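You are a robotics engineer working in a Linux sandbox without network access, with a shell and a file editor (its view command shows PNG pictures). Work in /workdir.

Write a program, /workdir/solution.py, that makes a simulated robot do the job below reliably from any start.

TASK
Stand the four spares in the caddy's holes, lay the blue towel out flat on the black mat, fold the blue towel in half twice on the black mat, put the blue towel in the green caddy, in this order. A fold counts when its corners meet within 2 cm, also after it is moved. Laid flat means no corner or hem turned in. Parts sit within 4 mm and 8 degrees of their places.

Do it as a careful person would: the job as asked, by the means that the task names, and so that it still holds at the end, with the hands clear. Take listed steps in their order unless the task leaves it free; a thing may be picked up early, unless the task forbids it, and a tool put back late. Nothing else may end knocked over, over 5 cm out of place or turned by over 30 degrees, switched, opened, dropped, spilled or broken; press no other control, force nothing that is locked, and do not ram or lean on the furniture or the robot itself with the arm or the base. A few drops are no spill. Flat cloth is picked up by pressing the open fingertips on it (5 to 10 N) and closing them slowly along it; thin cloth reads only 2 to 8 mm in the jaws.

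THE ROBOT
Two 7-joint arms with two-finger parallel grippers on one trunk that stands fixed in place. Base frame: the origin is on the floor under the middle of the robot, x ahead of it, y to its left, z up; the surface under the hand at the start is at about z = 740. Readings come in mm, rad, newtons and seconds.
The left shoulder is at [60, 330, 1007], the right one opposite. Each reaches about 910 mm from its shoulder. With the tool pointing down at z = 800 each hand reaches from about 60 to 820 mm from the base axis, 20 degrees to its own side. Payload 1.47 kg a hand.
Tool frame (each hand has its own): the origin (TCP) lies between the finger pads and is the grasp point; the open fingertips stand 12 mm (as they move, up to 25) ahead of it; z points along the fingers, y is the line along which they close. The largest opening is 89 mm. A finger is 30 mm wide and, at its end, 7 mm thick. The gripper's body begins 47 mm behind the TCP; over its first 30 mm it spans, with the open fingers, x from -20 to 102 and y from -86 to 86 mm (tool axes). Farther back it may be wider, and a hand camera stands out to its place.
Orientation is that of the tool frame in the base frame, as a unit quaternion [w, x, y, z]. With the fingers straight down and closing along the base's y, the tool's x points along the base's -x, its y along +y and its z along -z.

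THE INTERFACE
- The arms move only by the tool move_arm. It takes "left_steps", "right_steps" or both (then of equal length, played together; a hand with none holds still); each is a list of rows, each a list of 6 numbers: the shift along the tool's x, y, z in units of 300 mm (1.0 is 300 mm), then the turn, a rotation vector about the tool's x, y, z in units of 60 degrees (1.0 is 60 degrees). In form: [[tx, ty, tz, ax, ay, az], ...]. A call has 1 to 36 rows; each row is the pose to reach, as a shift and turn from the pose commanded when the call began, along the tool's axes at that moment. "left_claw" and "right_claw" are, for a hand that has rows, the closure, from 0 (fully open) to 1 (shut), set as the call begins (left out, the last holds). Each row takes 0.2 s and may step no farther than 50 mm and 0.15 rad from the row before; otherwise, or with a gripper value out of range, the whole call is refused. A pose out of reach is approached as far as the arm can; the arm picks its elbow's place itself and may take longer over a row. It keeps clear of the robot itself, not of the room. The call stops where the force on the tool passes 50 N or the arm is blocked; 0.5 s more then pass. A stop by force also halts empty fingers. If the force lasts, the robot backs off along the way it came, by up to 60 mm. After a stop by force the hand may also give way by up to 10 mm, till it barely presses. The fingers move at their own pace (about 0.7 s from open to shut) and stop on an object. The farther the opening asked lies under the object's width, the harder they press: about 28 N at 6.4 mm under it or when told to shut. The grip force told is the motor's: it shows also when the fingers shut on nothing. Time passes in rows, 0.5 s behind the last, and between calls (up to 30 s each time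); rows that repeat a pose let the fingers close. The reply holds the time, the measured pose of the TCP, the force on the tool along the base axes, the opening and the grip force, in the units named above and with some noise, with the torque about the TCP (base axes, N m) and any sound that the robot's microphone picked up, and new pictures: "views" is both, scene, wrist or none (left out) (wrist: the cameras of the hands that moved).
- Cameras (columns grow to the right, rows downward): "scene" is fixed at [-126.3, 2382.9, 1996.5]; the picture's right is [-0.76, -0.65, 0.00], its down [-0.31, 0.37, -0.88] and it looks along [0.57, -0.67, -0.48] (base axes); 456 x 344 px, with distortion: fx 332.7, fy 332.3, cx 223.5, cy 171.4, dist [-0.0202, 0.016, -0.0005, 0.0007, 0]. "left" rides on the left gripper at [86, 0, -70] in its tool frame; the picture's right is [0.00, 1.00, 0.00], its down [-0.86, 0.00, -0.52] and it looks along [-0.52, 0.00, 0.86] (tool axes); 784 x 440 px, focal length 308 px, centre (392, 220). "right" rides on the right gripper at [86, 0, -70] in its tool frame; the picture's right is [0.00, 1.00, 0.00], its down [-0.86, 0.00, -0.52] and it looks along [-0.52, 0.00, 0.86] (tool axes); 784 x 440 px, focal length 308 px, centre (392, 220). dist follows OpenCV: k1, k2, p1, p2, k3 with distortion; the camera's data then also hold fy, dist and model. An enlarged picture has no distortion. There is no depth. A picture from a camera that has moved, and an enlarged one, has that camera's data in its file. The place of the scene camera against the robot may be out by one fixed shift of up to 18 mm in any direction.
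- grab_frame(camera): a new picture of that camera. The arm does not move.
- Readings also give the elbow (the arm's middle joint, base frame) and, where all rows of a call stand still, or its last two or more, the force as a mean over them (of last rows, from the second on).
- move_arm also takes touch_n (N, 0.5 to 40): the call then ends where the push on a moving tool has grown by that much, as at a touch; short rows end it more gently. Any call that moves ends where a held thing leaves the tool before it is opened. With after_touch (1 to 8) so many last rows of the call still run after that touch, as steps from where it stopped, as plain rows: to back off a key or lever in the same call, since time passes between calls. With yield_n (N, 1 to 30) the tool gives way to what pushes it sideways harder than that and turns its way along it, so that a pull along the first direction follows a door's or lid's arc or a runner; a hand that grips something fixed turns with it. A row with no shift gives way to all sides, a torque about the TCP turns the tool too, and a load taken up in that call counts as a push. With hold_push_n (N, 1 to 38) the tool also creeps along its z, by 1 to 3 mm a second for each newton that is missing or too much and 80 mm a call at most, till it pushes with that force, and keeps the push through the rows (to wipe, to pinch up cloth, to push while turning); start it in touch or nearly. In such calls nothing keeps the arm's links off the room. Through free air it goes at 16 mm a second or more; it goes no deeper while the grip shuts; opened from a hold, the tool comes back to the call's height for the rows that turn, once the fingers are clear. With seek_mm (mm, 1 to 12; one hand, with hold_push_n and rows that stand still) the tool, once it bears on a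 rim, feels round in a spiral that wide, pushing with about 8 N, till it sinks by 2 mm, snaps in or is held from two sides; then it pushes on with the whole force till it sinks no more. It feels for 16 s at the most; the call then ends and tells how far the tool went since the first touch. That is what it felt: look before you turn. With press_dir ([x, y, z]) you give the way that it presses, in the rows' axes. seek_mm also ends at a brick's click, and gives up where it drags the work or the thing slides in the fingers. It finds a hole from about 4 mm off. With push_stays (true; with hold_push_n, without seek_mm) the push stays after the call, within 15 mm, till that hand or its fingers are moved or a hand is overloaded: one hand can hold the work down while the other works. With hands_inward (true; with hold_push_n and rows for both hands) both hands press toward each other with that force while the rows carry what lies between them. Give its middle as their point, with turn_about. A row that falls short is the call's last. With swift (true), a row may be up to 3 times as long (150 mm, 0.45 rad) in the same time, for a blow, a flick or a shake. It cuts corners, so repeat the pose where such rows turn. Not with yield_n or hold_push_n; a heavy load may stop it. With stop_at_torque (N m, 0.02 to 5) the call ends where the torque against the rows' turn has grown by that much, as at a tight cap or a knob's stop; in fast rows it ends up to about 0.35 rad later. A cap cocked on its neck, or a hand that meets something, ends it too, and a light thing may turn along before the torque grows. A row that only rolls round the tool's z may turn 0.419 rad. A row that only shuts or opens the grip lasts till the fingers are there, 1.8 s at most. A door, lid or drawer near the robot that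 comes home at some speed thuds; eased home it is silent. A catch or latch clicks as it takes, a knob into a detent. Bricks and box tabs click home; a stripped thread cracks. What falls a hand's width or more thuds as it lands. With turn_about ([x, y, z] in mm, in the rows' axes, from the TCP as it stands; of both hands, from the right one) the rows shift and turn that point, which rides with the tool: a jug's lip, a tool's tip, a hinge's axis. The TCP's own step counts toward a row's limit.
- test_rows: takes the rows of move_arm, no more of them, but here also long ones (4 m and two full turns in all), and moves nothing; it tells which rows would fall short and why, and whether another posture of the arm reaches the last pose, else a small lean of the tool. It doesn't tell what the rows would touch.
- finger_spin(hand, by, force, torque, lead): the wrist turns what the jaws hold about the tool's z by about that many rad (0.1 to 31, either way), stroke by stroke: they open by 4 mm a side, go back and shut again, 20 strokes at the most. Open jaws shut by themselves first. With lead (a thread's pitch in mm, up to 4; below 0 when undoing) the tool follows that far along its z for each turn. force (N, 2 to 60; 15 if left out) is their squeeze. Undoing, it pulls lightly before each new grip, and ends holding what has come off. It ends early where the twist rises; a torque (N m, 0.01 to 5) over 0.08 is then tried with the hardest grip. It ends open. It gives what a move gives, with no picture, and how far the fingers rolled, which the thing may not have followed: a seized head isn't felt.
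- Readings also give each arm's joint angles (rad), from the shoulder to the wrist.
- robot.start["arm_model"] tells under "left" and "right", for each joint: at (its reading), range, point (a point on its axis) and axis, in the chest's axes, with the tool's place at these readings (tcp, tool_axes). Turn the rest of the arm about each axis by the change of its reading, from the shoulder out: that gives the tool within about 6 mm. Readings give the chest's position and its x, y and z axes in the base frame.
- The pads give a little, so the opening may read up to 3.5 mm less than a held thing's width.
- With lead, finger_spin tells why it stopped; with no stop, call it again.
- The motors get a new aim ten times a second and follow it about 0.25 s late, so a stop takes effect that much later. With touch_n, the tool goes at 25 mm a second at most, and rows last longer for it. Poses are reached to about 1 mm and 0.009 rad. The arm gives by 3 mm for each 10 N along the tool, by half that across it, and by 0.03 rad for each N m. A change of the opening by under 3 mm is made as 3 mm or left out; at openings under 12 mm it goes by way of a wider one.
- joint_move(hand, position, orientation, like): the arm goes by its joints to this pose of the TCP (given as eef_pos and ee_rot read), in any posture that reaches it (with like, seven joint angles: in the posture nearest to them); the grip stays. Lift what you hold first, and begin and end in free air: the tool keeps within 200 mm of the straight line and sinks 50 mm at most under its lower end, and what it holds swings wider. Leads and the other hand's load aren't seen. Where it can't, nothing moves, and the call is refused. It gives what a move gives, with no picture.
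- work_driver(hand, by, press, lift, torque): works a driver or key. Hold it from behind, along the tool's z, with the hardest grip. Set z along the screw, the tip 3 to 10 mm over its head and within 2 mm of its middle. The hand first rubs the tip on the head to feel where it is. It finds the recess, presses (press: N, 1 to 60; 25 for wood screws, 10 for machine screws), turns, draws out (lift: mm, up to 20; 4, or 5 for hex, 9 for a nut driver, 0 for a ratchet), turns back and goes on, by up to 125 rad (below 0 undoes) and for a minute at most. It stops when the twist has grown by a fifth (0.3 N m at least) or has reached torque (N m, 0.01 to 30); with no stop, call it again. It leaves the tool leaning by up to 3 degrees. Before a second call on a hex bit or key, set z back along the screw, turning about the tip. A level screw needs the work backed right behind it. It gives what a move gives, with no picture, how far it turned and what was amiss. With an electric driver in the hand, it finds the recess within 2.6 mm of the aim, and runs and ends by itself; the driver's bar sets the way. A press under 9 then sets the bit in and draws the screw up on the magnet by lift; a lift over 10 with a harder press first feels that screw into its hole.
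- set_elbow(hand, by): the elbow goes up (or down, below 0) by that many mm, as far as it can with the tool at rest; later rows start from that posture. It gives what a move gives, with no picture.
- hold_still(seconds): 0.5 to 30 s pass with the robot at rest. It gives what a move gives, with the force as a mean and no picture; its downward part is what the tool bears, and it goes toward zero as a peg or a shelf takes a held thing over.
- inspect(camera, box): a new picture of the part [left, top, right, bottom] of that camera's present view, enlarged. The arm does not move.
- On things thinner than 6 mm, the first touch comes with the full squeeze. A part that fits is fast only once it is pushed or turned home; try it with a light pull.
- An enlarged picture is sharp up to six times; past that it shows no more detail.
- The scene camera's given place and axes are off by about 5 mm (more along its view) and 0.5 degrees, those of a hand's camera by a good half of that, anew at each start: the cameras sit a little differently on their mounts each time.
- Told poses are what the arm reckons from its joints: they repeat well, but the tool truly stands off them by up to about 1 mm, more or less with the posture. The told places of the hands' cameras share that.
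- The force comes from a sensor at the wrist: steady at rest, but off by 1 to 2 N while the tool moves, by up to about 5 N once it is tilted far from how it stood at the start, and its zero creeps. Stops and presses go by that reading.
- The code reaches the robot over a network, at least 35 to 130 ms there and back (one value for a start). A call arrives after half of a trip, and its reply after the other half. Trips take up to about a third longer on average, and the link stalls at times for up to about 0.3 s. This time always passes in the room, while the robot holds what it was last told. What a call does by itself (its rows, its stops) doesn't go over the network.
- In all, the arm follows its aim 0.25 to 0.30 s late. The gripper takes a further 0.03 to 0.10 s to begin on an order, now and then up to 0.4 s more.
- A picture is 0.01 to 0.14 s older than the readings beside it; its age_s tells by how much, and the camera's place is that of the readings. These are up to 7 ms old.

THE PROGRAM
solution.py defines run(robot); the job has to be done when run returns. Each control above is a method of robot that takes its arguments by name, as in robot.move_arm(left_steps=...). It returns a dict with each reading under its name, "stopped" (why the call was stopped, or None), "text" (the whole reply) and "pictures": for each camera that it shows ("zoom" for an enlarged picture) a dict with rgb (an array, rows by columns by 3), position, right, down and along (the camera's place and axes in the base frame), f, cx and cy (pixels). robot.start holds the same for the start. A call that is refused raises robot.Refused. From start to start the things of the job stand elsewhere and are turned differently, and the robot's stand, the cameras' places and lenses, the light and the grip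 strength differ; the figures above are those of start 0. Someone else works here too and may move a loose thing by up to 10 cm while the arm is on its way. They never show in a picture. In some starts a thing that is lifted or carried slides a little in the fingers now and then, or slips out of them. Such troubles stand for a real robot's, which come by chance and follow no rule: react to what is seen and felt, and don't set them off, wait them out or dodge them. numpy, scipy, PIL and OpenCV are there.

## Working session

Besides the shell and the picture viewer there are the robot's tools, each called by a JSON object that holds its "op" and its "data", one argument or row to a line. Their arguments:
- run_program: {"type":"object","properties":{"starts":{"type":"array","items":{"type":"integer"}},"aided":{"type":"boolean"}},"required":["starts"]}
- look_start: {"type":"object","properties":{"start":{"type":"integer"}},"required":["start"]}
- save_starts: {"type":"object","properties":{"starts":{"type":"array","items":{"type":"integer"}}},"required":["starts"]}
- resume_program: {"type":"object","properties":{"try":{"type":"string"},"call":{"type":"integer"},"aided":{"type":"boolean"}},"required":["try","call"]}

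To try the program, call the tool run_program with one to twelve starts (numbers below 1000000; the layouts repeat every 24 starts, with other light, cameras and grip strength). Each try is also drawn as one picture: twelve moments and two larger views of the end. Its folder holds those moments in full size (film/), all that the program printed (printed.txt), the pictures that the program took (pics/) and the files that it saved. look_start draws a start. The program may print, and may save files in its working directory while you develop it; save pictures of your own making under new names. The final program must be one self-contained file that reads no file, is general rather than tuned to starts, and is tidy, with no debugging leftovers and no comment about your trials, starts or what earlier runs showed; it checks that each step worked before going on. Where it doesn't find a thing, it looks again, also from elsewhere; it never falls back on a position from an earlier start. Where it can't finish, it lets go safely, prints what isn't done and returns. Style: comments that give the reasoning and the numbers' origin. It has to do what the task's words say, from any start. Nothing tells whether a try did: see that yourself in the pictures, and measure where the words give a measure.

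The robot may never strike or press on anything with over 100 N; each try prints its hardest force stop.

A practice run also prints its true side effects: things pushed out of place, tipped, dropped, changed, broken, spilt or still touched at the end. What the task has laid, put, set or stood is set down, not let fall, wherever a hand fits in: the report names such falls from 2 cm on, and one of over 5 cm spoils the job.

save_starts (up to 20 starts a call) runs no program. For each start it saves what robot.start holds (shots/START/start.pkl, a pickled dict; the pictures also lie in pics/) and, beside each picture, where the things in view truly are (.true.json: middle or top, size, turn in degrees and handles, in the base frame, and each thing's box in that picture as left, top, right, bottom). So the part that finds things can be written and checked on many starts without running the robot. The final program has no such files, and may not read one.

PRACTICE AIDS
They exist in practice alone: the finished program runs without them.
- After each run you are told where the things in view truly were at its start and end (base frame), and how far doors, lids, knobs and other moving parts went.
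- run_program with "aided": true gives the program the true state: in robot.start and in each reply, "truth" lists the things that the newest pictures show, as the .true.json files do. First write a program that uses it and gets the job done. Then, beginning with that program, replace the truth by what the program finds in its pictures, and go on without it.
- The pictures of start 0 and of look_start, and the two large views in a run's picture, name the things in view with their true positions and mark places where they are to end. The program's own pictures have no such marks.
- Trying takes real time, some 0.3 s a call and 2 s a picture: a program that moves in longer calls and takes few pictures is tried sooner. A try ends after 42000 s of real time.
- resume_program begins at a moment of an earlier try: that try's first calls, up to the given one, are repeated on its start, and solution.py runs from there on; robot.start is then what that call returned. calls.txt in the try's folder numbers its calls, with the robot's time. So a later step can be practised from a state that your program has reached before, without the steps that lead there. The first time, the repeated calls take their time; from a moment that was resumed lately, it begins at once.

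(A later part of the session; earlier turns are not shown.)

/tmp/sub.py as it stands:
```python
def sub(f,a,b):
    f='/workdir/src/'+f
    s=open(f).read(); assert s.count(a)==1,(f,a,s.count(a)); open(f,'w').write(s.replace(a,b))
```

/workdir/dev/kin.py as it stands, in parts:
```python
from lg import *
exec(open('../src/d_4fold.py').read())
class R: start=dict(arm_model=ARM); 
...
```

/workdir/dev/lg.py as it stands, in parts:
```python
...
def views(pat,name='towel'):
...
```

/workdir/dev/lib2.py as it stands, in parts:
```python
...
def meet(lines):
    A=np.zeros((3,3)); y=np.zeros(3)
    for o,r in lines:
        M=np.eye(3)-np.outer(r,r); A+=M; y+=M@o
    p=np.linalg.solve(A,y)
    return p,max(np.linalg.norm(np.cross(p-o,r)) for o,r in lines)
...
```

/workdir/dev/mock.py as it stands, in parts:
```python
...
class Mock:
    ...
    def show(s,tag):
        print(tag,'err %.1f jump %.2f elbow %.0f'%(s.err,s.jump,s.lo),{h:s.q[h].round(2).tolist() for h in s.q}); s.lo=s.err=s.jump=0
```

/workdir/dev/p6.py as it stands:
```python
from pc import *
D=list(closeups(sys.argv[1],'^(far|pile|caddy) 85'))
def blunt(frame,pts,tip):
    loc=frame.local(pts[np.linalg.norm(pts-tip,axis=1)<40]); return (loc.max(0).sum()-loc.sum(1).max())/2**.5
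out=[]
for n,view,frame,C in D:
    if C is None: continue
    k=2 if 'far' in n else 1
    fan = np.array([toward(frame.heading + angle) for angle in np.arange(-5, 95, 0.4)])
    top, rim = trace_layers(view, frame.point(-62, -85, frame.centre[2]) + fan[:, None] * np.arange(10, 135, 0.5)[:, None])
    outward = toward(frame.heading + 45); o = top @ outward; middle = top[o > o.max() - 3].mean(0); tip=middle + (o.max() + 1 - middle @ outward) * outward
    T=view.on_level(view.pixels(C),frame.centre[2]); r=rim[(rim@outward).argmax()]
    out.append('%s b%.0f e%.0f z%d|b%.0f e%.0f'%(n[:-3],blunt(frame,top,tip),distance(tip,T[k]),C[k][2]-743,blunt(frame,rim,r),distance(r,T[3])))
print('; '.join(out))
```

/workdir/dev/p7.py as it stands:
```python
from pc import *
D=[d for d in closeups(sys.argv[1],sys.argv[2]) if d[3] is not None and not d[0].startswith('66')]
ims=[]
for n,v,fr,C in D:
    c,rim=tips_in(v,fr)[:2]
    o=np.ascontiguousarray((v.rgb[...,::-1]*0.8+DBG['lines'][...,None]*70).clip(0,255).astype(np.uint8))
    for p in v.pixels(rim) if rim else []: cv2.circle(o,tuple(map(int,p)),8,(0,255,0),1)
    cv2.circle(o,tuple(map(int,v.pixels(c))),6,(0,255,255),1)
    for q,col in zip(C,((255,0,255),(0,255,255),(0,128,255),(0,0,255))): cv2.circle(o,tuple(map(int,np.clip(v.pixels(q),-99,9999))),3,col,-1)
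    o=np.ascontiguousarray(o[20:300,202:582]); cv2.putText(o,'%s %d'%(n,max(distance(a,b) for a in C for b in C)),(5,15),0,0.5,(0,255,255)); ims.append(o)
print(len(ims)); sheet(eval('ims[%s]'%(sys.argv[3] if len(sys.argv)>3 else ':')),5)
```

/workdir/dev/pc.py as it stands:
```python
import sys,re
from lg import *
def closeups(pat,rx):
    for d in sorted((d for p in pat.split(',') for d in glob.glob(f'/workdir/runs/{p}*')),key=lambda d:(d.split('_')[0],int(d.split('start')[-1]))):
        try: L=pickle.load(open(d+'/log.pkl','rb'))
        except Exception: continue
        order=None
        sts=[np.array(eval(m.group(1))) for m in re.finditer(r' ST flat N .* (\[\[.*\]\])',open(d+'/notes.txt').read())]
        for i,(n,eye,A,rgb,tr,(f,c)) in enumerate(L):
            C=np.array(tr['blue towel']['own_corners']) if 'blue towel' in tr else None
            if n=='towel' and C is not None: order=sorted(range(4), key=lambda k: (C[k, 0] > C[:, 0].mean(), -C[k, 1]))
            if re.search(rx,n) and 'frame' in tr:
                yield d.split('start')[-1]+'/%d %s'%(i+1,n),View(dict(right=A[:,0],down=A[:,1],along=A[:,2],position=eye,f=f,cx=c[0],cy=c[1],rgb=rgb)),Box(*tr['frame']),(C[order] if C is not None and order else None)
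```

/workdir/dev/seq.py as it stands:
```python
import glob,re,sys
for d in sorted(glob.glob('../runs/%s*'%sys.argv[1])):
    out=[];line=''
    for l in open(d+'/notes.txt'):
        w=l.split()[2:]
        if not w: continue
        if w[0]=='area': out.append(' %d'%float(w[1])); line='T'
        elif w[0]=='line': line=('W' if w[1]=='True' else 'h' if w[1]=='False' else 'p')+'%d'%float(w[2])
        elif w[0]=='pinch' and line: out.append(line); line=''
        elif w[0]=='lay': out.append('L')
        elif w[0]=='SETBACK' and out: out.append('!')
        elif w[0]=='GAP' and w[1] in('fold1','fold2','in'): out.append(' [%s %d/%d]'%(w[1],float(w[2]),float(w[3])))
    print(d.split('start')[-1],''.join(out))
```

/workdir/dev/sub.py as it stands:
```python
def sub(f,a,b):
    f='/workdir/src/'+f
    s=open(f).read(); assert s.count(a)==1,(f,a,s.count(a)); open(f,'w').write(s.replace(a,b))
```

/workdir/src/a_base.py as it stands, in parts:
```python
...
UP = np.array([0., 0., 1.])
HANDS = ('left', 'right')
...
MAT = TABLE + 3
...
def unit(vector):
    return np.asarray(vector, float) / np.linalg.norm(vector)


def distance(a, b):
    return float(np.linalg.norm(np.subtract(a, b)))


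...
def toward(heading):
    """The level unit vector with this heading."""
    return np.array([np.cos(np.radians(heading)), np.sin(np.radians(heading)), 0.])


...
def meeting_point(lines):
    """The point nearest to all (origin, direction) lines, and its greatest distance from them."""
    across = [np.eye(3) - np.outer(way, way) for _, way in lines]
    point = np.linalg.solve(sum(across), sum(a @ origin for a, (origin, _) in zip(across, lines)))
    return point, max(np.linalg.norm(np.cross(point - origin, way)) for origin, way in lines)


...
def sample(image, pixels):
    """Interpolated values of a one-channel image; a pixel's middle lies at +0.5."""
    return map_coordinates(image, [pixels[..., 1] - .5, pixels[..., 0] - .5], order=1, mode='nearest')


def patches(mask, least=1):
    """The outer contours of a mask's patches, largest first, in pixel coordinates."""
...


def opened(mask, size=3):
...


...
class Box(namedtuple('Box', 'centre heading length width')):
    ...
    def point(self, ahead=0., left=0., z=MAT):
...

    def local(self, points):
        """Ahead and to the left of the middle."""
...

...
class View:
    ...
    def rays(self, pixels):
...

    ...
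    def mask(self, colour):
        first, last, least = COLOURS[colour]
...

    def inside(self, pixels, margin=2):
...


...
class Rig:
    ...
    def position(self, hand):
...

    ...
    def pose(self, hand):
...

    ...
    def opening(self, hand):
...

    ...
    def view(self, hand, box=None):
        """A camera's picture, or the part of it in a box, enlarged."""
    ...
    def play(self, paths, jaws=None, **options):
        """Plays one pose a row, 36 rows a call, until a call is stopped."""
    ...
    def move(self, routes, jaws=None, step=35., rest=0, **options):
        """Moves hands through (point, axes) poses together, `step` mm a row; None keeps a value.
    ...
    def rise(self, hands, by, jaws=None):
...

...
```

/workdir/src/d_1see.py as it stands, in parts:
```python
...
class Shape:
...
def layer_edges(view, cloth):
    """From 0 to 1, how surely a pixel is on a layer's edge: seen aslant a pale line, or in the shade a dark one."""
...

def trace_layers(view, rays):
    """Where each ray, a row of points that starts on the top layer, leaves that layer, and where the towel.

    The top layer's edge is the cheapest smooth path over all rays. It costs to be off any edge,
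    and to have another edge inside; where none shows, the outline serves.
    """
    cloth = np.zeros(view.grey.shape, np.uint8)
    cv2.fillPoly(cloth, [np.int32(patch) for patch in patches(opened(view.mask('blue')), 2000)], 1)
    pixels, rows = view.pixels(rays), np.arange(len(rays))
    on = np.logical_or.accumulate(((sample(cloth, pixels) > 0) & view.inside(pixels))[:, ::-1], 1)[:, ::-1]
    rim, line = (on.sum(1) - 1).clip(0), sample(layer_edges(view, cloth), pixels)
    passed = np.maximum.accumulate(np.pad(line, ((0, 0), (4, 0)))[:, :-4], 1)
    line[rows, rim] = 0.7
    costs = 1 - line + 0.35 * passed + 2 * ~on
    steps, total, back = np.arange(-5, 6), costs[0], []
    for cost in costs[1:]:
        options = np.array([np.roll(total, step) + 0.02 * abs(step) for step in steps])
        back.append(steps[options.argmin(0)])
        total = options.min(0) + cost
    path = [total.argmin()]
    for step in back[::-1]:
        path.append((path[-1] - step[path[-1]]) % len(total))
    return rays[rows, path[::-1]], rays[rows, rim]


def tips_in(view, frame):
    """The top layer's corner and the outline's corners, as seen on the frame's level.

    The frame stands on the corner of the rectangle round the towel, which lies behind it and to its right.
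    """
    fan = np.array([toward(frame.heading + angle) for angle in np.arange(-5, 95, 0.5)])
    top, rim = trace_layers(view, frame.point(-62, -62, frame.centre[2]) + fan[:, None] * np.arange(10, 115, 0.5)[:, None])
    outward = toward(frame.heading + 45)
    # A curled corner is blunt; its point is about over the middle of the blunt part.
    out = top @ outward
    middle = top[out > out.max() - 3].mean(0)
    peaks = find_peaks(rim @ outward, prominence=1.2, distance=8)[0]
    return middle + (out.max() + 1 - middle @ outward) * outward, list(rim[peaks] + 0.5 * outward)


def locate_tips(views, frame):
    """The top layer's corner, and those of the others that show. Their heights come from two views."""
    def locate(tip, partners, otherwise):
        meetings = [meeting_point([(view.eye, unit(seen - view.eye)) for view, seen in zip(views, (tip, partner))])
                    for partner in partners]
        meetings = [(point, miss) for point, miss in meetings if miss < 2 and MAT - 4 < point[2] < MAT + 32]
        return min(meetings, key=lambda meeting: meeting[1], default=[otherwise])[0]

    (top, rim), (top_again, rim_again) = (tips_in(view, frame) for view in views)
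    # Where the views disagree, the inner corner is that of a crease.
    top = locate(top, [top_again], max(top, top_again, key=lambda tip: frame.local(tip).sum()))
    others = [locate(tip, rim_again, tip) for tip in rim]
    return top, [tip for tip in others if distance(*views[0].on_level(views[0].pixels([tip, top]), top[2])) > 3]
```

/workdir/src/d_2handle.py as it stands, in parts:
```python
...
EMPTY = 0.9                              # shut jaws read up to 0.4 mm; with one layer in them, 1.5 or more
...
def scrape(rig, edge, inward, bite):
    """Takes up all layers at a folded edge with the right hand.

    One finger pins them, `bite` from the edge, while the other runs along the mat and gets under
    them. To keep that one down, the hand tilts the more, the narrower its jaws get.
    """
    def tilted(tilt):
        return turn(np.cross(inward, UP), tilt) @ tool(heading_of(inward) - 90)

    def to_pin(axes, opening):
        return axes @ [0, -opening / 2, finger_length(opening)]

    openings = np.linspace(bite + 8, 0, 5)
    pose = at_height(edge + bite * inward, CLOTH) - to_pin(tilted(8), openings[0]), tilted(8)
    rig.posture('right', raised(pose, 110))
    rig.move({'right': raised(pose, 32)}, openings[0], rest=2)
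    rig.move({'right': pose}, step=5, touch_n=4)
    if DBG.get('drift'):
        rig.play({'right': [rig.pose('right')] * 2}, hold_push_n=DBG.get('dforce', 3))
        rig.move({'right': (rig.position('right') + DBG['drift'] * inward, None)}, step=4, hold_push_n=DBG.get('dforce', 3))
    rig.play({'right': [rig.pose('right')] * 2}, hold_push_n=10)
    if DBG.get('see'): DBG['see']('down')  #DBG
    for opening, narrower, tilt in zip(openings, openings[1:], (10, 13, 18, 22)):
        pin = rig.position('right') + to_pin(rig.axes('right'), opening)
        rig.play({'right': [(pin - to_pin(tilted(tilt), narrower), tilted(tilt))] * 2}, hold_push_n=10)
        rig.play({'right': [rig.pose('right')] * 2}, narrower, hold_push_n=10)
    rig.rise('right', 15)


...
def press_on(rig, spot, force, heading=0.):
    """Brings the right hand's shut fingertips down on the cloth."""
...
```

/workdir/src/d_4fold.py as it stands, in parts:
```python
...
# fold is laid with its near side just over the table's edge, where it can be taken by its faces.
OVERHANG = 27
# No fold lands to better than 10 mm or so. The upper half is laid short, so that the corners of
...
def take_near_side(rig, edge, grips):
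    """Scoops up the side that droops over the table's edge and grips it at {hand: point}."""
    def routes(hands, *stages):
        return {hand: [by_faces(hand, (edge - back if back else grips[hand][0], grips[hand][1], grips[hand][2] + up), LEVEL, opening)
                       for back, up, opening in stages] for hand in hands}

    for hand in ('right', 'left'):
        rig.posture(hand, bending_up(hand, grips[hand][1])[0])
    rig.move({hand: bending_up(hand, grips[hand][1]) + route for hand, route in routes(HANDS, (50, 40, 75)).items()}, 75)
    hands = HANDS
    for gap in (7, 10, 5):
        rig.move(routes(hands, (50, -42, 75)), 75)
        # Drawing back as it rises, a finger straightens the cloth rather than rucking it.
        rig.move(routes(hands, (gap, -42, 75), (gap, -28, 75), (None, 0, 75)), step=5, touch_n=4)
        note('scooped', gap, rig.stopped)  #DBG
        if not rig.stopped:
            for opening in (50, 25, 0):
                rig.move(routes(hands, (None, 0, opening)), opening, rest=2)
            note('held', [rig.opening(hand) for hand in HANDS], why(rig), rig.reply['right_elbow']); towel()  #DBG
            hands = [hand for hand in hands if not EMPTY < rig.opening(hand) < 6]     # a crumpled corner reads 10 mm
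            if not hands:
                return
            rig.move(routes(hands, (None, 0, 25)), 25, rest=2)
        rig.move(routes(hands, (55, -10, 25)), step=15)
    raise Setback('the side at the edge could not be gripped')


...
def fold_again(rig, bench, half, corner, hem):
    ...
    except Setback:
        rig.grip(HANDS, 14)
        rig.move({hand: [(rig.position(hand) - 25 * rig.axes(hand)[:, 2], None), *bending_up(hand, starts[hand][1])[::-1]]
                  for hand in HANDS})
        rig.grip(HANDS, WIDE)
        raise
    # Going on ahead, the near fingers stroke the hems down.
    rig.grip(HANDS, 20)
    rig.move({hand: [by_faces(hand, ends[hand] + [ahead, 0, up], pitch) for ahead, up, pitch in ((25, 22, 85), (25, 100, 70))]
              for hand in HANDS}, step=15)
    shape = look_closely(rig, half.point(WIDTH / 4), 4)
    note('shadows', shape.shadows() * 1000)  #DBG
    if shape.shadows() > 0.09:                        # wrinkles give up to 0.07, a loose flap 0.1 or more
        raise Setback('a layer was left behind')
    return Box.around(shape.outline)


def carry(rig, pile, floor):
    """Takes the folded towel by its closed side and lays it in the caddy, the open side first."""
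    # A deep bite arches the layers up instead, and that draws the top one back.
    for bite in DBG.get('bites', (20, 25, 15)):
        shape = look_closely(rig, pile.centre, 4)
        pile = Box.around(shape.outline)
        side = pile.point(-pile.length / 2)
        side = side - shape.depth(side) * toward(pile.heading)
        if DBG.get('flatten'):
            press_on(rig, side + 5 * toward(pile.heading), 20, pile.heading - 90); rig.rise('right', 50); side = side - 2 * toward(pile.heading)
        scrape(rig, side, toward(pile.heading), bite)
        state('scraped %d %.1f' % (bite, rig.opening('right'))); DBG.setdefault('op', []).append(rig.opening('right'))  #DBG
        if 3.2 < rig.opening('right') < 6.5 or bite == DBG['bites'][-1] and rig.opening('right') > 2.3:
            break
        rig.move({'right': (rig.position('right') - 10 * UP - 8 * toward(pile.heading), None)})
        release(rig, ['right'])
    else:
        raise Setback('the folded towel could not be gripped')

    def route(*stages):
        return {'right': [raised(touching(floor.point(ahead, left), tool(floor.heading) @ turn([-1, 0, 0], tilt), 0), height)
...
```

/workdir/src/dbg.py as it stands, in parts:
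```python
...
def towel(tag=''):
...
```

```bash
cd /workdir && cp -r src src_bak5 && cat > /tmp/e.py <<'E'
exec(open('/workdir/dev/sub.py').read())
sub('d_2handle.py', """    if DBG.get('drift'):
        rig.play({'right': [rig.pose('right')] * 2}, hold_push_n=DBG.get('dforce', 3))
        rig.move({'right': (rig.position('right') + DBG['drift'] * inward, None)}, step=4, hold_push_n=DBG.get('dforce', 3))
""", "")
sub('d_2handle.py', """    if DBG.get('see'): DBG['see']('down')  #DBG
""", "")
sub('d_4fold.py', "for bite in DBG.get('bites', (20, 25, 15)):", "for bite in (15, 19, 23):")
sub('d_4fold.py', """        if DBG.get('flatten'):
            press_on(rig, side + 5 * toward(pile.heading), 20, pile.heading - 90); rig.rise('right', 50); side = side - 2 * toward(pile.heading)
""", "")
sub('d_4fold.py', "if 3.2 < rig.opening('right') < 6.5 or bite == DBG['bites'][-1] and rig.opening('right') > 2.3:", "if rig.opening('right') > 2.3:")
sub('d_1see.py', """np.arange(-5, 95, 0.5)])
    top, rim = trace_layers(view, frame.point(-62, -62, frame.centre[2]) + fan[:, None] * np.arange(10, 115, 0.5)[:, None])""", """np.arange(-5, 95, 0.4)])
    top, rim = trace_layers(view, frame.point(-62, -85, frame.centre[2]) + fan[:, None] * np.arange(10, 135, 0.5)[:, None])""")
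sub('d_1see.py', "prominence=1.2, distance=8", "prominence=1.2, distance=9")
sub('d_1see.py', """    # Where the views disagree, the inner corner is that of a crease.
    top = locate(top, [top_again], max(top, top_again, key=lambda tip: frame.local(tip).sum()))""", """    top = locate(top, [top_again], top)               # where they disagree, the more slanting view is the surer""")
sub('d_4fold.py', "((25, 22, 85), (25, 100, 70))", "((16, 26, 88), (20, 100, 70))")
sub('d_4fold.py', "if not EMPTY < rig.opening(hand) < 6]     # a crumpled corner reads 10 mm", "if not EMPTY < rig.opening(hand) < most[hand]]")
sub('d_4fold.py', """    hands = HANDS
    for gap in (7, 10, 5):""", """    # A crumpled corner reads 10 mm. That does no harm on the right, where it is only the end of the first fold.
    hands, most = HANDS, {'left': 6, 'right': 12}
    for gap in (7, 10, 5):""")
sub('d_4fold.py', "OVERHANG = 27", "OVERHANG = 29")
E
python3 /tmp/e.py; cd dev; python3 p6.py 100_,108_
```

```text
60/24 far b7 e26 z6|b2 e2; 60/26 far b5 e4 z4|b2 e2; 60/30 far b3 e3 z4|b2 e1; 60/32 far b9 e24 z2|b16 e33; 60/36 far b10 e1 z1|b10 e29; 60/38 far b9 e2 z3|b9 e23; 60/42 far b10 e1 z1|b10 e25; 60/44 far b9 e57 z1|b7 e26; 60/46 far b17 e33 z1|b17 e26; 64/18 far b3 e3 z5|b6 e1; 64/22 far b1 e2 z2|b5 e1; 64/24 far b2 e3 z5|b3 e1; 64/30 pile b8 e2 z16|b4 e1; 64/32 pile b4 e1 z12|b4 e3; 64/36 caddy b5 e0 z13|b3 e1; 64/38 caddy b5 e1 z11|b5 e8; 64/40 caddy b7 e1 z13|b9 e9; 65/14 far b0 e1 z6|b3 e1; 65/18 far b0 e1 z6|b3 e0; 65/20 far b0 e1 z3|b3 e0; 66/14 far b7 e2 z9|b2 e0; 66/18 far b1 e2 z1|b14 e1; 66/20 far b5 e2 z6|b14 e26; 66/26 pile b5 e170 z30|b12 e3; 66/28 pile b2 e177 z29|b13 e1; 66/32 caddy b3 e164 z22|b13 e1; 66/34 caddy b3 e163 z22|b11 e1; 67/15 far b5 e1 z7|b1 e2; 67/19 far b7 e0 z9|b1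 e1; 67/21 far b5 e1 z7|b1 e1; 67/27 pile b7 e3 z16|b1 e1; 67/29 pile b4 e1 z11|b1 e2; 67/31 pile b4 e1 z11|b1 e1; 67/35 caddy b2 e1 z10|b6 e2; 67/37 caddy b6 e2 z11|b7 e1; 67/39 caddy b9 e3 z15|b7 e1; 67/41 caddy b9 e6 z26|b8 e7; 68/16 far b4 e2 z7|b3 e1; 68/20 far b6 e2 z12|b2 e1; 68/26 pile b5 e3 z12|b3 e2; 68/28 pile b4 e2 z9|b9 e16; 68/30 pile b4 e2 z9|b10 e5; 68/32 pile b3 e2 z9|b8 e6; 68/36 caddy b1 e0 z6|b9 e1; 68/38 caddy b3 e2 z6|b5 e13; 68/40 caddy b7 e4 z15|b6 e14; 69/25 far b2 e1 z4|b6 e1; 69/29 far b4 e0 z11|b4 e0; 69/35 pile b5 e1 z12|b7 e7; 69/37 pile b4 e1 z11|b6 e9; 69/41 caddy b2 e0 z9|b9 e4; 69/43 caddy b4 e1 z10|b9 e11; 71/12 far b2 e1 z2|b3 e2; 71/16 far b3 e1 z8|b2 e2; 71/22 pile b2 e1 z10|b3 e2; 71/26 caddy b2 e1 z11|b4 e1; 71/28 caddy b4 e2 z12|b6 e2; 72/17 far b5 e2 z10|b5 e1; 72/21 far b5 e4 z14|b4 e0; 72/23 far b4 e3 z11|b3 e1; 72/29 pile b6 e1 z16|b5 e1; 72/31 pile b2 e1 z6|b6 e1; 72/35 caddy b2 e1 z6|b6 e1; 72/37 caddy b2 e1 z7|b6 e2; 74/17 far b3 e1 z5|b3 e1; 74/21 far b7 e3 z6|b3 e1; 74/23 far b5 e1 z9|b2 e1; 74/29 pile b3 e1 z6|b4 e29; 74/31 pile b3 e0 z7|b3 e13; 74/33 pile b3 e1 z7|b3 e12; 74/35 pile b4 e0 z8|b2 e13; 74/39 caddy b3 e2 z8|b1 e11; 76/19 far b3 e2 z7|b1 e1; 76/23 far b4 e2 z6|b1 e1; 76/25 far b2 e1 z3|b1 e1; 77/17 far b1 e2 z3|b2 e1; 77/21 far b2 e0 z4|b2 e1; 77/23 far b2 e1 z3|b2 e1; 77/29 pile b4 e1 z9|b7 e10; 77/33 caddy b3 e1 z10|b4 e1; 77/35 caddy b3 e0 z10|b3 e1; 78/14 far b2 e2 z5|b14 e5; 78/18 far b7 e1 z12|b9 e0; 78/24 pile b2 e2 z6|b10 e27; 78/26 pile b3 e2 z6|b8 e10; 78/30 caddy b5 e2 z12|b5 e3; 80/14 far b5 e1 z5|b2 e1; 80/18 far b3 e1 z5|b2 e0; 80/22 far b3 e1 z5|b8 e0; 80/26 far b2 e1 z2|b14 e0; 80/28 far b4 e1 z6|b9 e1; 81/13 far b3 e2 z1|b4 e1; 81/17 far b4 e1 z1|b4 e1; 82/22 far b12 e9 z14|b5 e2; 82/24 far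 b8 e5 z12|b6 e3; 82/28 far b9 e5 z14|b6 e2; 82/30 far b5 e5 z11|b5 e2; 82/36 pile b5 e5 z16|b6 e10; 82/38 pile b2 e2 z11|b4 e10; 82/40 pile b3 e3 z12|b4 e11; 82/42 pile b4 e1 z12|b5 e10; 82/46 caddy b3 e1 z13|b5 e2; 82/48 caddy b5 e2 z15|b6 e10; 83/26 far b16 e29 z18|b2 e2; 83/28 far b12 e30 z22|b2 e2; 83/32 far b10 e27 z21|b2 e2; 83/34 far b10 e19 z14|b8 e2; 83/36 far b11 e17 z14|b5 e2; 83/42 pile b8 e5 z12|b5 e1; 83/44 pile b5 e2 z9|b8 e2; 83/46 pile b4 e2 z9|b11 e10; 83/50 caddy b9 e10 z15|b22 e17
```

```bash
cd /workdir/dev; python3 s2.py 100_,108_ 1; python3 seq.py 108_
```

```text
60 #429 B(12,12,2) F(-9,-30,5)e(-22,5,12) | IRON | F(-6,-30,3)e(4,-4,6) | N(-3,-29,5) B2(-18,12,-14) h(-16,12) | >(-3,27) | F(-10,-5,2)e(-29,2,0) | >(42,2) | F(25,-21,1)e(-27,15,2) | N(42,38,16) B2(-22,12,-10) h(-24,22) | >(0,45) | F(28,-9,0)e(-19,12,8) | >(-12,-5) | F(23,-6,1)e(-24,8,0) | N(51,62,14) B2(-22,12,-10) h(1,30) | >(0,28) | F(25,-5,-1) | >(-27,6) | F(26,0,0)e(-54,-26,2) | >(57,23) | F(22,-5,0)e(-11,31,1) | !!the halves would not match
64 #336 B(-2,8,6) F(5,-28,0)e(0,-16,-2) | N(14,-21,24) B2(-26,0,-26) h(-21,5) | >(-8,25) | F(3,-11,-2) | >(-6,13) | F(-1,1,2) | N(6,3,19) B2(-22,0,-28) h(4,5)
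65 #255 B(14,6,2) F(1,-26,5) | N(2,-46,-4) B2(-18,22,-2) h(-23,22) | >(-5,44) | F(-4,6,5) | >(4,-8) | F(-3,3,2) | N(-2,-2,4) B2(-18,22,-6) h(20,22) | !!the side at the edge could not be gripp
66 #224 B(24,4,2) F(-20,-24,8) | N(-13,-59,-10) B2(-10,26,-2) h(-28,28) | >(-3,55) | F(-21,20,0) | >(21,-22) | F(-12,23,4) | N(-15,-5,-4) B2(6,36,2) h(33,36)
67 #282 B(4,14,2) F(2,-32,6) | N(4,-27,7) B2(-26,2,-18) h(-22,6) | >(-5,27) | F(-3,-6,8) | >(3,7) | F(-1,0,6)e(1,1,4) | N(-4,-3,8) B2(-20,4,-22) h(4,6)
68 #283 B(4,12,2) F(5,-30,6) | N(2,-27,5) B2(-20,8,-20) h(-18,11) | >(-8,28) | F(-4,0,11) | N(-6,-3,-1) B2(-14,10,-22) h(9,12)
69 #446 B(6,8,4) F(4,-26,1) | N(-6,-28,13) B2(-14,10,-20) h(-16,12) | >(-8,28) | F(-3,1,7) | N(-12,-4,6) B2(-10,10,-22) h(10,13)
71 #212 B(12,12,2) F(11,-47,0)e(1,-2,4) | N(13,-38,3) B2(-22,16,0) h(-24,17) | >(-15,39) | F(-2,-2,6) | N(-1,0,6) B2(-20,16,-8) h(16,17)
72 #317 B(2,8,2) F(8,-29,9) | N(3,-26,10) B2(-24,2,-18) h(-18,5) | >(-8,22) | F(0,-4,13) | >(5,5) | F(0,-5,10)e(0,2,4) | N(-4,-9,9) B2(-20,6,-18) h(3,6)
74 #299 B(14,4,2) F(-7,-27,4) | N(-1,-26,-6) B2(-22,8,0) h(-18,10) | >(-1,27) | F(-7,-18,5) | >(9,18) | F(-4,1,8)e(1,1,5) | N(-1,-2,0) B2(-20,10,-6) h(8,10)
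76 #353 B(14,10,2) F(-8,-31,6) | N(-5,-29,-1) B2(-18,12,-8) h(-15,13) | >(-1,27) | F(-9,-16,5) | >(10,16) | F(-5,-3,2)e(6,6,18) | N(-5,-4,8) B2(-16,14,-12) h(10,14) | !!the side at the edge could not be gripp
77 #323 B(20,4,2) F(-12,-22,2) | N(-4,-27,-5) B2(-16,8,-4) h(-16,10) | >(-1,25) | F(-13,-10,3)e(2,2,5) | >(12,9) | F(-5,-2,2) | N(-3,-1,2) B2(-14,10,-6) h(10,11)
78 #261 B(-2,8,10) F(8,-25,-5) | N(6,-23,13) B2(-28,4,-18) h(-17,9) | >(-10,25) | F(-1,0,4) | N(-6,-3,11) B2(-22,4,-24) h(7,9)
80 #252 B(24,12,4) F(-19,-25,1)e(18,3,-2) | N(-13,-58,-11) B2(-12,34,0) h(-20,35) | >(-1,35) | F(-18,2,1)e(18,-1,-2) | N(-12,-27,-13) B2(-12,34,-2) h(13,36) | >(0,12) | F(-18,12,1)e(18,-11,-2) | N(-13,-18,-12) B2(-10,36,-4) h(25,36) | >(0,10) | F(-17,18,-3)e(9,-8,2) | >(8,-10) | F(-13,12,1)e(10,-7,-2) | !!the halves would not match
81 #233 B(-8,28,4) F(21,-63,-2)e(-32,64,2) | N(8,-22,24) B2(-26,4,-30) h(-17,10) | >(-1,12) | F(22,-60,-2) | !!the layers lie too far askew
82 #427 B(10,10,8) F(-7,-31,7)e(7,-6,0) | IRON | F(-2,-28,5)e(3,-4,-2) | N(-3,-28,12) B2(-18,8,-4) h(-18,11) | >(-2,28) | F(-4,-12,7)e(3,-3,-1) | >(1,18) | F(-5,5,6)e(4,-1,2) | N(-8,-4,17) B2(-16,8,-10) h(7,11)
83 #447 B(10,14,2) F(-31,-53,17)e(1,25,0) | IRON | F(-25,-45,21)e(3,20,-7) | N(5,-14,4) B2(-22,2,-8) h(-15,6) | >(-1,20) | F(-24,-33,20)e(2,17,-12) | >(25,16) | F(1,-19,13)e(6,13,-4) | >(-7,6) | F(-4,-16,13)e(4,13,-3) | N(31,36,7) B2(-24,4,-6) h(27,33)
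72  24T 26p46 34h246 42p322 39p258 67! 66p342 52p347 91W350L 103T [fold1 31/30] [fold1 13/9] [fold2 17/14] [fold2 13/13] [in 24/23] [in 24/24]
73 
74  24T 31p335 62h197 63h258 56h209 66h262 85W357L 105T [fold1 28/27] [fold1 9/4] [fold2 30/30] [fold2 14/14] [in 13/13] [in 13/13]
75 
76  24T 22p246 57h330 57h258 44h187 36p290 53h338 82W353L 96W355 89W354L 104T [fold1 32/32] [fold1 10/6]!
77  24T 30p134 36p328 66W321 83W322 80W322 84p398 55h308 86W352L 105T [fold1 27/27] [fold1 5/5] [fold2 12/12] [fold2 12/12] [in 23/22] [in 13/13]
78  24T 30p246 46h316 66p376 47h322 92W355L 105T [fold1 27/26] [fold1 12/6] [fold2 28/28] [fold2 21/21] [in 15/14] [in 15/14]
79  24T 27p244 39p274 50p298 62p370 46h269 38p340 30p290 82W347L 99W342 88h311 86W351L 98W349 88T 37h257 58W292
80  24T 25p225 55h330 87W324 90W335 93W349L 106T [fold1 60/59]!
81  24T 29p79 43h325 74W311 93W342L 104T [fold1 66/66]!
82  24T 32p251 57! 56h247 75p368 57h325 66W293 71W301 87W334 88p411 55h309 77W335 87W350L 101T [fold1 32/31] [fold1 19/8] [fold2 16/12] [fold2 14/13] [in 23/21] [in 20/16]
83  24T 33p259 58h316 52p364 47h296 90W355L 104W356 90W358L 104W356 91h304 92W355L 104T [fold1 63/61] [fold1 48/47] [fold2 55/55] [fold2 54/52] [in 44/43] [in 44/43]
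```

```bash
cd /workdir/dev; python3 p7.py 100_,108_ '^caddy 85'
```

```text
23
```

View /tmp/a.png

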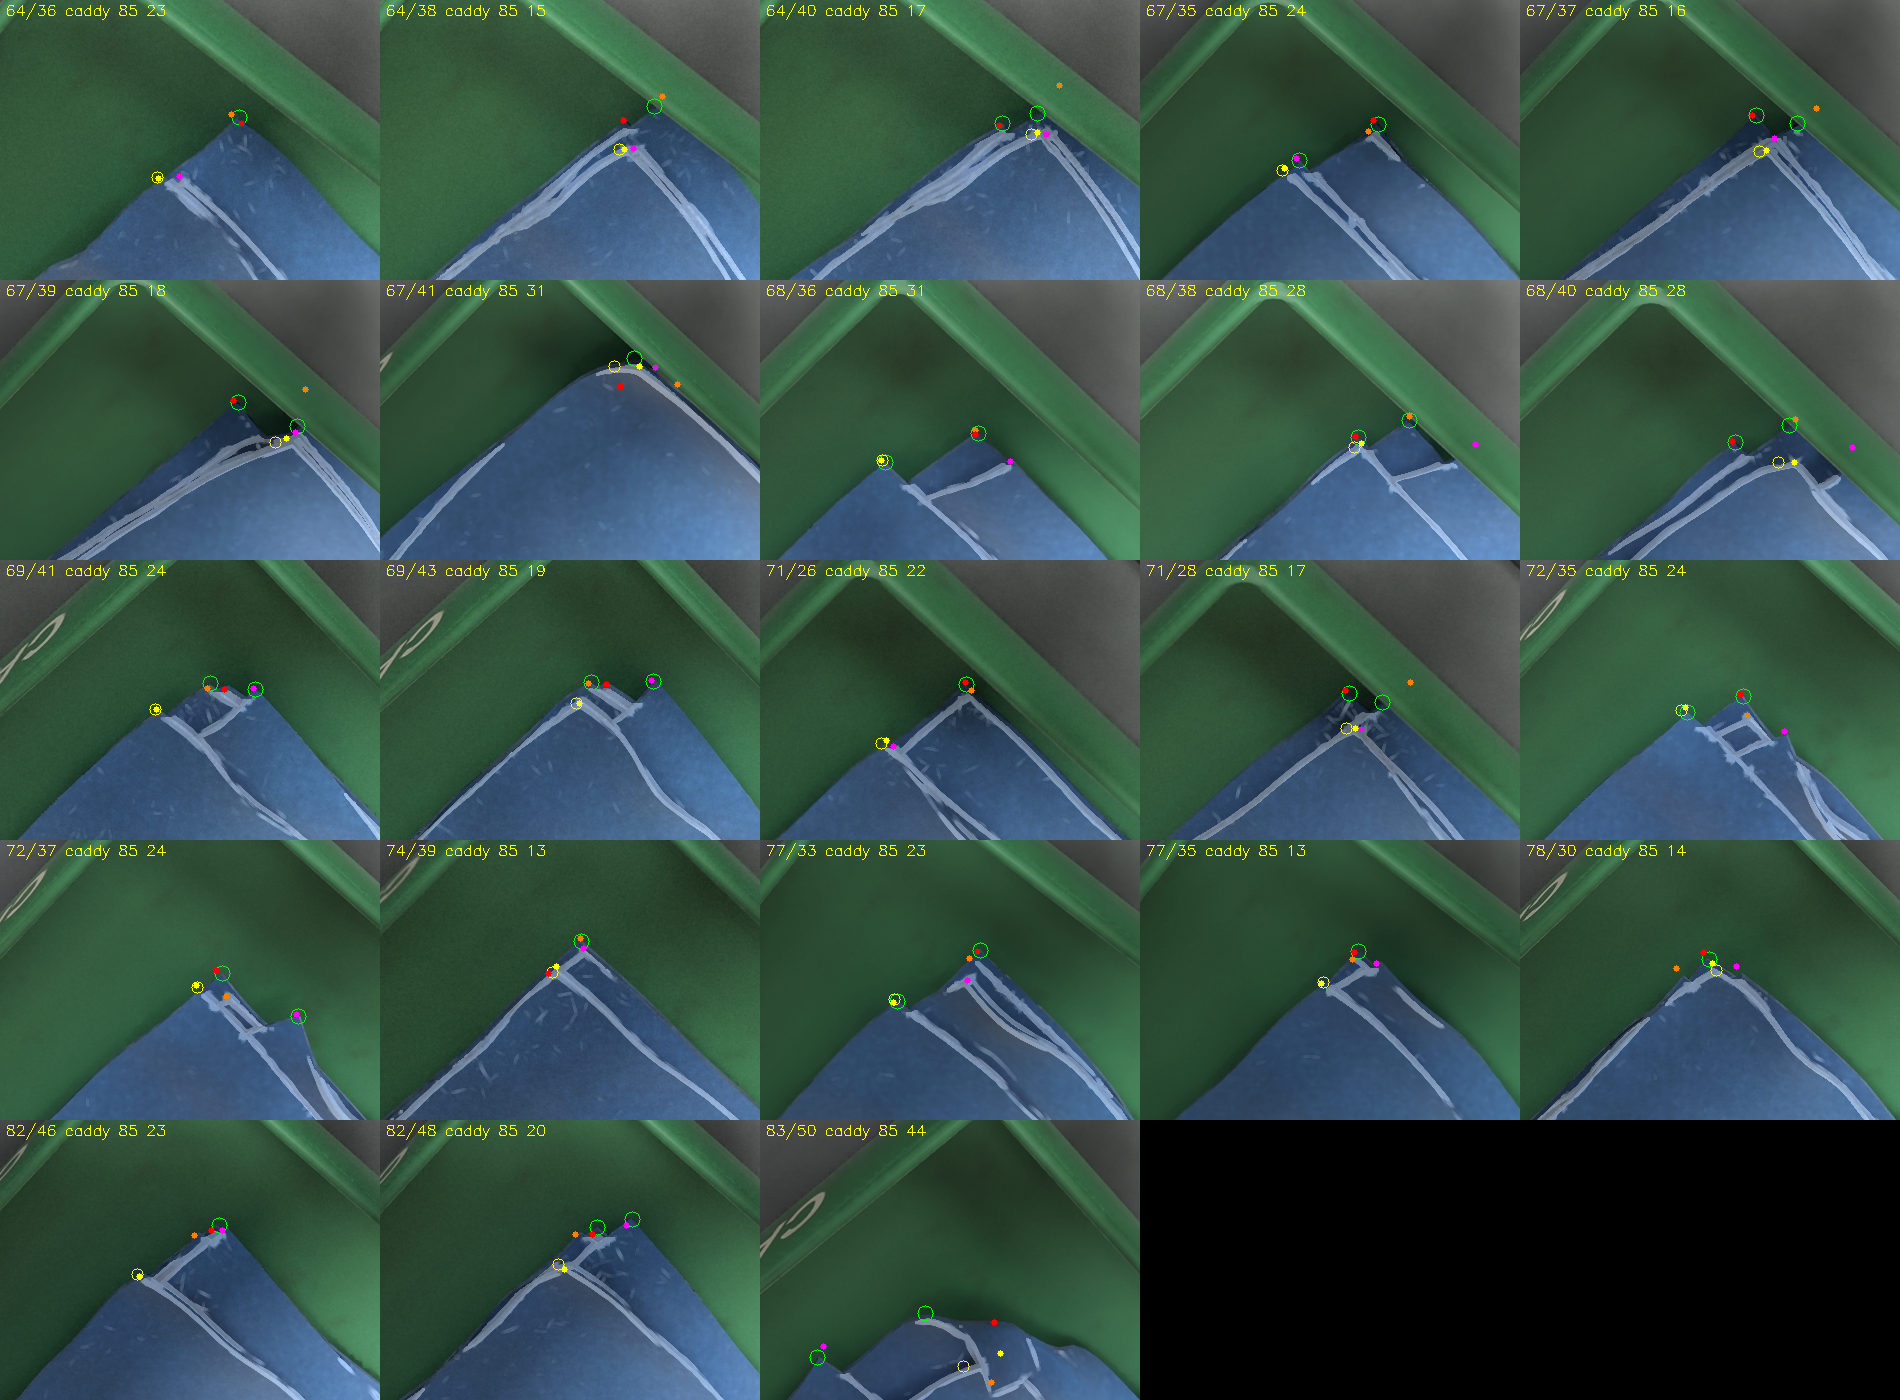

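```bash
cd /workdir && cat > /tmp/e.py <<'E'
exec(open('/workdir/dev/sub.py').read())
s=open('/workdir/src/d_1see.py').read()
i=s.index('def trace_layers')
s=s[:i]+'''def trace_layers(view, rays):
    """Where each ray, a row of points that starts on the top layer, leaves that layer, and where the towel.

    The top layer's edge is the cheapest smooth path over all rays. It costs to be off any edge,
    and to have another edge inside; where none shows, the outline serves. Also returns the picture of all edges.
    """
    cloth = np.zeros(view.grey.shape, np.uint8)
    cv2.fillPoly(cloth, [np.int32(patch) for patch in patches(opened(view.mask('blue')), 2000)], 1)
    edges, pixels, rows = layer_edges(view, cloth), view.pixels(rays), np.arange(len(rays))
    on = np.logical_or.accumulate(((sample(cloth, pixels) > 0) & view.inside(pixels))[:, ::-1], 1)[:, ::-1]
    rim, line = (on.sum(1) - 1).clip(0), sample(edges, pixels)
    passed = np.maximum.accumulate(np.pad(line, ((0, 0), (4, 0)))[:, :-4], 1)
    line[rows, rim] = 0.7
    costs = 1 - line + 0.35 * passed + 2 * ~on
    steps, total, back = np.arange(-5, 6), costs[0], []
    for cost in costs[1:]:
        options = np.array([np.roll(total, step) + 0.02 * abs(step) for step in steps])
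        back.append(steps[options.argmin(0)])
        total = options.min(0) + cost
    path = [total.argmin()]
    for step in back[::-1]:
        path.append((path[-1] - step[path[-1]]) % len(total))
    return rays[rows, path[::-1]], rays[rows, rim], edges


def stray_hem(view, edges, starts, heading):
    """The end of a hem that comes out from under the top layer at one of the points, about along the heading.

    It is an unbroken line, with plain cloth on both sides for at least 4 mm. Returns a list of one end or none.
    """
    found = []
    for angle in range(-30, 31, 5):
        way = toward(heading + angle)
        points = starts[:, None] + np.arange(1, 30)[:, None] * way
        left, line, right = (sample(edges, view.pixels(points + aside * np.cross(UP, way))) for aside in (3, 0, -3))
        unbroken = np.logical_and.accumulate(line > 0.5, 1)
        plain = (unbroken & (np.maximum(left, right) < 0.3)).sum(1)
        found += [(length, start + (run + 1) * way) for length, start, run in zip(plain, starts, unbroken.sum(1)) if length >= 4]
    return [end for _, end in sorted(found, key=lambda hem: hem[0])[-1:]]


# top: the top layer's corner. others: those of the other layers that show.
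# blunt: how far the top one falls short of the point where its sides would meet.
Tips = namedtuple('Tips', 'top others blunt')


def tips_in(view, frame):
    """The layers' corners as seen on the frame's level.

    The frame stands on the corner of the rectangle round the towel, which lies behind it and to its right.
    """
    fan = np.array([toward(frame.heading + angle) for angle in np.arange(-5, 95, 0.4)])
    edge, rim, edges = trace_layers(view, frame.point(-62, -85, frame.centre[2]) + fan[:, None] * np.arange(10, 135, 0.5)[:, None])
    outward = toward(frame.heading + 45)
    # A curled corner is blunt; its point is about over the middle of the blunt part.
    out = edge @ outward
    middle = edge[out > out.max() - 3].mean(0)
    top = middle + (out.max() + 1 - middle @ outward) * outward
    others = list(rim[find_peaks(rim @ outward, prominence=1.2, distance=9)[0]] + 0.5 * outward)
    edge = edge[np.linalg.norm(edge - top, axis=1) < 40]
    far_side = (edge - top) @ toward(frame.heading - 45) > 0
    for starts, heading in ((edge[far_side], frame.heading), (edge[~far_side], frame.heading + 90)):
        others += [end for end in stray_hem(view, edges, starts, heading) if all(distance(end, tip) > 6 for tip in others)]
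    local = frame.local(edge)
    return Tips(top, others, (local.max(0).sum() - local.sum(1).max()) / np.sqrt(2))


def locate_tips(views, frame):
    """The layers' corners, with their heights from two views."""
    def locate(tip, partners):
        meetings = [meeting_point([(view.eye, unit(seen - view.eye)) for view, seen in zip(views, (tip, partner))])
                    for partner in partners]
        meetings = [(point, miss) for point, miss in meetings if miss < 2 and MAT - 4 < point[2] < MAT + 32]
        # Where the views disagree, the first and more slanting one is the surer.
        return min(meetings, key=lambda meeting: meeting[1], default=[tip])[0]

    first, second = (tips_in(view, frame) for view in views)
    others = [locate(tip, second.others) for tip in first.others if distance(tip, first.top) > 3]
    return Tips(locate(first.top, [second.top]), others, first.blunt)
'''
open('/workdir/src/d_1see.py','w').write(s)
E
python3 /tmp/e.py; cd dev; cat > p8.py <<'E'
from pc import *
D=list(closeups(sys.argv[1],sys.argv[2]))
for a,b in zip(D,D[1:]):
    if not (a[0].endswith('85') and b[0].endswith('24')) or a[3] is None: continue
    t=locate_tips([a[1],b[1]],a[2]); C=a[3]; P=[t.top]+t.others
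    g=lambda P:max([distance(p,q) for p in P for q in P])
    print(a[0][:-3],'est %.0f true %.0f b%.0f'%(g(P),g(C),t.blunt),' '.join('%s%s'%(('T2','B2','T1','B1')[np.linalg.norm(C-p,axis=1).argmin()],(p-C[np.linalg.norm(C-p,axis=1).argmin()]).round().astype(int).tolist()) for p in P).replace(', ',','),flush=True)
E
python3 p8.py 100_,108_ '^(caddy|pile)'
```

```text
64/30 pile est 16 true 17 b8 B2[-1,2,2] T1[1,1,1]
64/32 pile est 12 true 14 b4 B2[0,1,1] T1[1,-1,1]
64/36 caddy est 23 true 24 b5 B2[0,0,0] T1[1,1,2]
64/38 caddy est 13 true 16 b5 B2[-2,0,2] T1[-2,0,8]
64/40 caddy est 9 true 18 b7 B2[-1,-1,1] B2[-1,2,-5] B1[-1,2,2]
66/26 pile est 30 true 149 b5 T2[0,3,3] B1[0,3,1] T1[1,2,0]
66/28 pile est 99 true 149 b2 T2[1,1,-1] B1[22,-69,7] B1[1,1,0] T2[5,-3,0]
66/32 caddy est 29 true 149 b3 T2[-1,1,-1] B1[-1,2,0] T1[0,1,0]
66/34 caddy est 25 true 149 b3 T2[-1,1,0] B1[0,1,-1] T1[0,2,0]
67/27 pile est 20 true 20 b7 B2[-1,2,1] B1[1,0,1] B2[6,4,4]
67/29 pile est 95 true 15 b4 B2[0,1,2] T2[34,-82,1] B1[0,0,3] T1[5,3,21]
67/31 pile est 89 true 11 b4 B2[0,1,1] T2[30,-80,1] B1[0,0,2]
67/35 caddy est 25 true 24 b2 B2[0,0,1] B1[1,1,2] T2[1,1,1]
67/37 caddy est 11 true 16 b6 B2[-1,-1,1] T1[-2,-5,3] B1[1,1,0]
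67/39 caddy est 28 true 18 b9 B2[-3,0,6] B2[-4,8,11] B1[1,1,0]
67/41 caddy est 98 true 31 b9 B2[-3,-2,2] T1[70,24,6] T1[53,16,6] B2[-1,1,-2]
68/26 pile est 19 true 17 b5 B2[-1,1,1] B1[0,-1,1] T2[1,0,4]
68/28 pile est 17 true 16 b4 B2[-1,0,2] T2[1,-1,1] T1[0,0,2] B2[5,-6,-2]
68/30 pile est 17 true 24 b4 B2[-1,1,2] T2[0,1,2] T1[1,0,2]
68/32 pile est 23 true 23 b3 B2[-1,2,0] T2[0,0,1] T1[1,0,2] T2[-9,0,0]
68/36 caddy est 31 true 32 b1 B2[0,0,0] T1[0,0,1] T2[0,-2,1]
68/38 caddy est 29 true 29 b3 B2[-1,-1,2] T1[0,0,1] T2[-6,-1,14]
68/40 caddy est 26 true 28 b7 B2[-2,-2,0] T1[-1,0,4] B1[1,0,0] T2[1,-5,3]
69/35 pile est 16 true 14 b5 B2[0,2,2] T2[1,0,1] B1[0,0,-1]
69/37 pile est 14 true 14 b4 B2[1,2,1] T2[0,0,0] B1[0,1,0]
69/41 caddy est 25 true 24 b2 B2[0,0,1] T2[0,0,1] T1[-1,2,1]
69/43 caddy est 20 true 19 b4 B2[-1,0,1] T2[0,1,1] T1[0,1,0]
71/22 pile est 10 true 11 b2 B2[0,2,2] T1[1,2,0]
71/26 caddy est 24 true 23 b2 B2[-1,-1,1] B1[0,-1,-1]
71/28 caddy est 17 true 17 b4 B2[-2,-1,1] T1[1,-11,-5] B1[1,0,1]
72/29 pile est 18 true 18 b6 B2[-1,-1,0] T2[1,1,2] B1[1,0,1]
72/31 pile est 14 true 14 b2 B2[2,-1,1] T2[2,1,4] B2[-2,3,2]
72/35 caddy est 23 true 24 b2 B2[-1,0,2] B1[0,1,3] T2[0,-3,0]
72/37 caddy est 25 true 25 b2 B2[0,-1,1] T2[0,0,1] B1[1,1,2]
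74/29 pile est 14 true 30 b3 B2[0,1,2] T2[1,0,2]
74/31 pile est 10 true 15 b3 B2[0,0,1] T1[1,0,2]
74/33 pile est 10 true 15 b3 B2[0,1,3] T1[1,0,2]
74/35 pile est 11 true 15 b4 B2[1,1,2] T1[1,0,0]
74/39 caddy est 10 true 13 b3 B2[-1,1,6] T1[0,0,2]
77/29 pile est 12 true 13 b4 B2[-1,2,1] T2[1,1,3] B1[1,1,1]
77/33 caddy est 24 true 24 b3 B2[-1,1,1] B1[0,1,0]
77/35 caddy est 15 true 14 b3 B2[1,0,-1] T2[-5,-1,-2] T2[-1,1,4]
78/24 pile est 28 true 29 b2 B2[1,2,1] B1[1,1,1]
78/26 pile est 13 true 22 b3 B2[2,2,1] B1[1,1,1]
78/30 caddy est 8 true 15 b5 B2[1,0,3] B1[2,2,3]
82/36 pile est 18 true 17 b5 B2[-2,3,1] T2[2,1,1] T1[1,1,1]
82/38 pile est 13 true 14 b2 B2[1,2,0] T2[2,1,0]
82/40 pile est 96 true 15 b3 B2[1,2,-1] T2[42,-76,7] T2[1,1,1]
82/42 pile est 15 true 15 b4 B2[2,2,2] T2[1,2,1]
82/46 caddy est 23 true 23 b3 B2[-1,1,2] T2[-1,0,0]
82/48 caddy est 21 true 20 b5 B2[-1,0,-1] T2[0,3,1] B1[0,2,0]
83/42 pile est 71 true 56 b8 B2[-1,4,4] B2[8,-15,-8] B1[1,-1,2] B2[4,-4,-4] T2[0,-1,3]
83/44 pile est 74 true 54 b5 B2[-1,0,2] B2[12,-20,-1] T1[-1,9,-6] B1[1,-1,3] B2[5,0,-1] T2[-1,-1,3]
83/46 pile est 136 true 54 b4 B2[1,0,4] B1[43,-86,7] B1[15,-28,7] B1[7,-8,7] T1[0,8,-7] T2[1,0,3]
83/50 caddy est 53 true 44 b9 T1[-4,-4,-5] B1[-16,-9,6] T2[0,-1,3] B2[7,5,4] T2[7,-1,2]
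```

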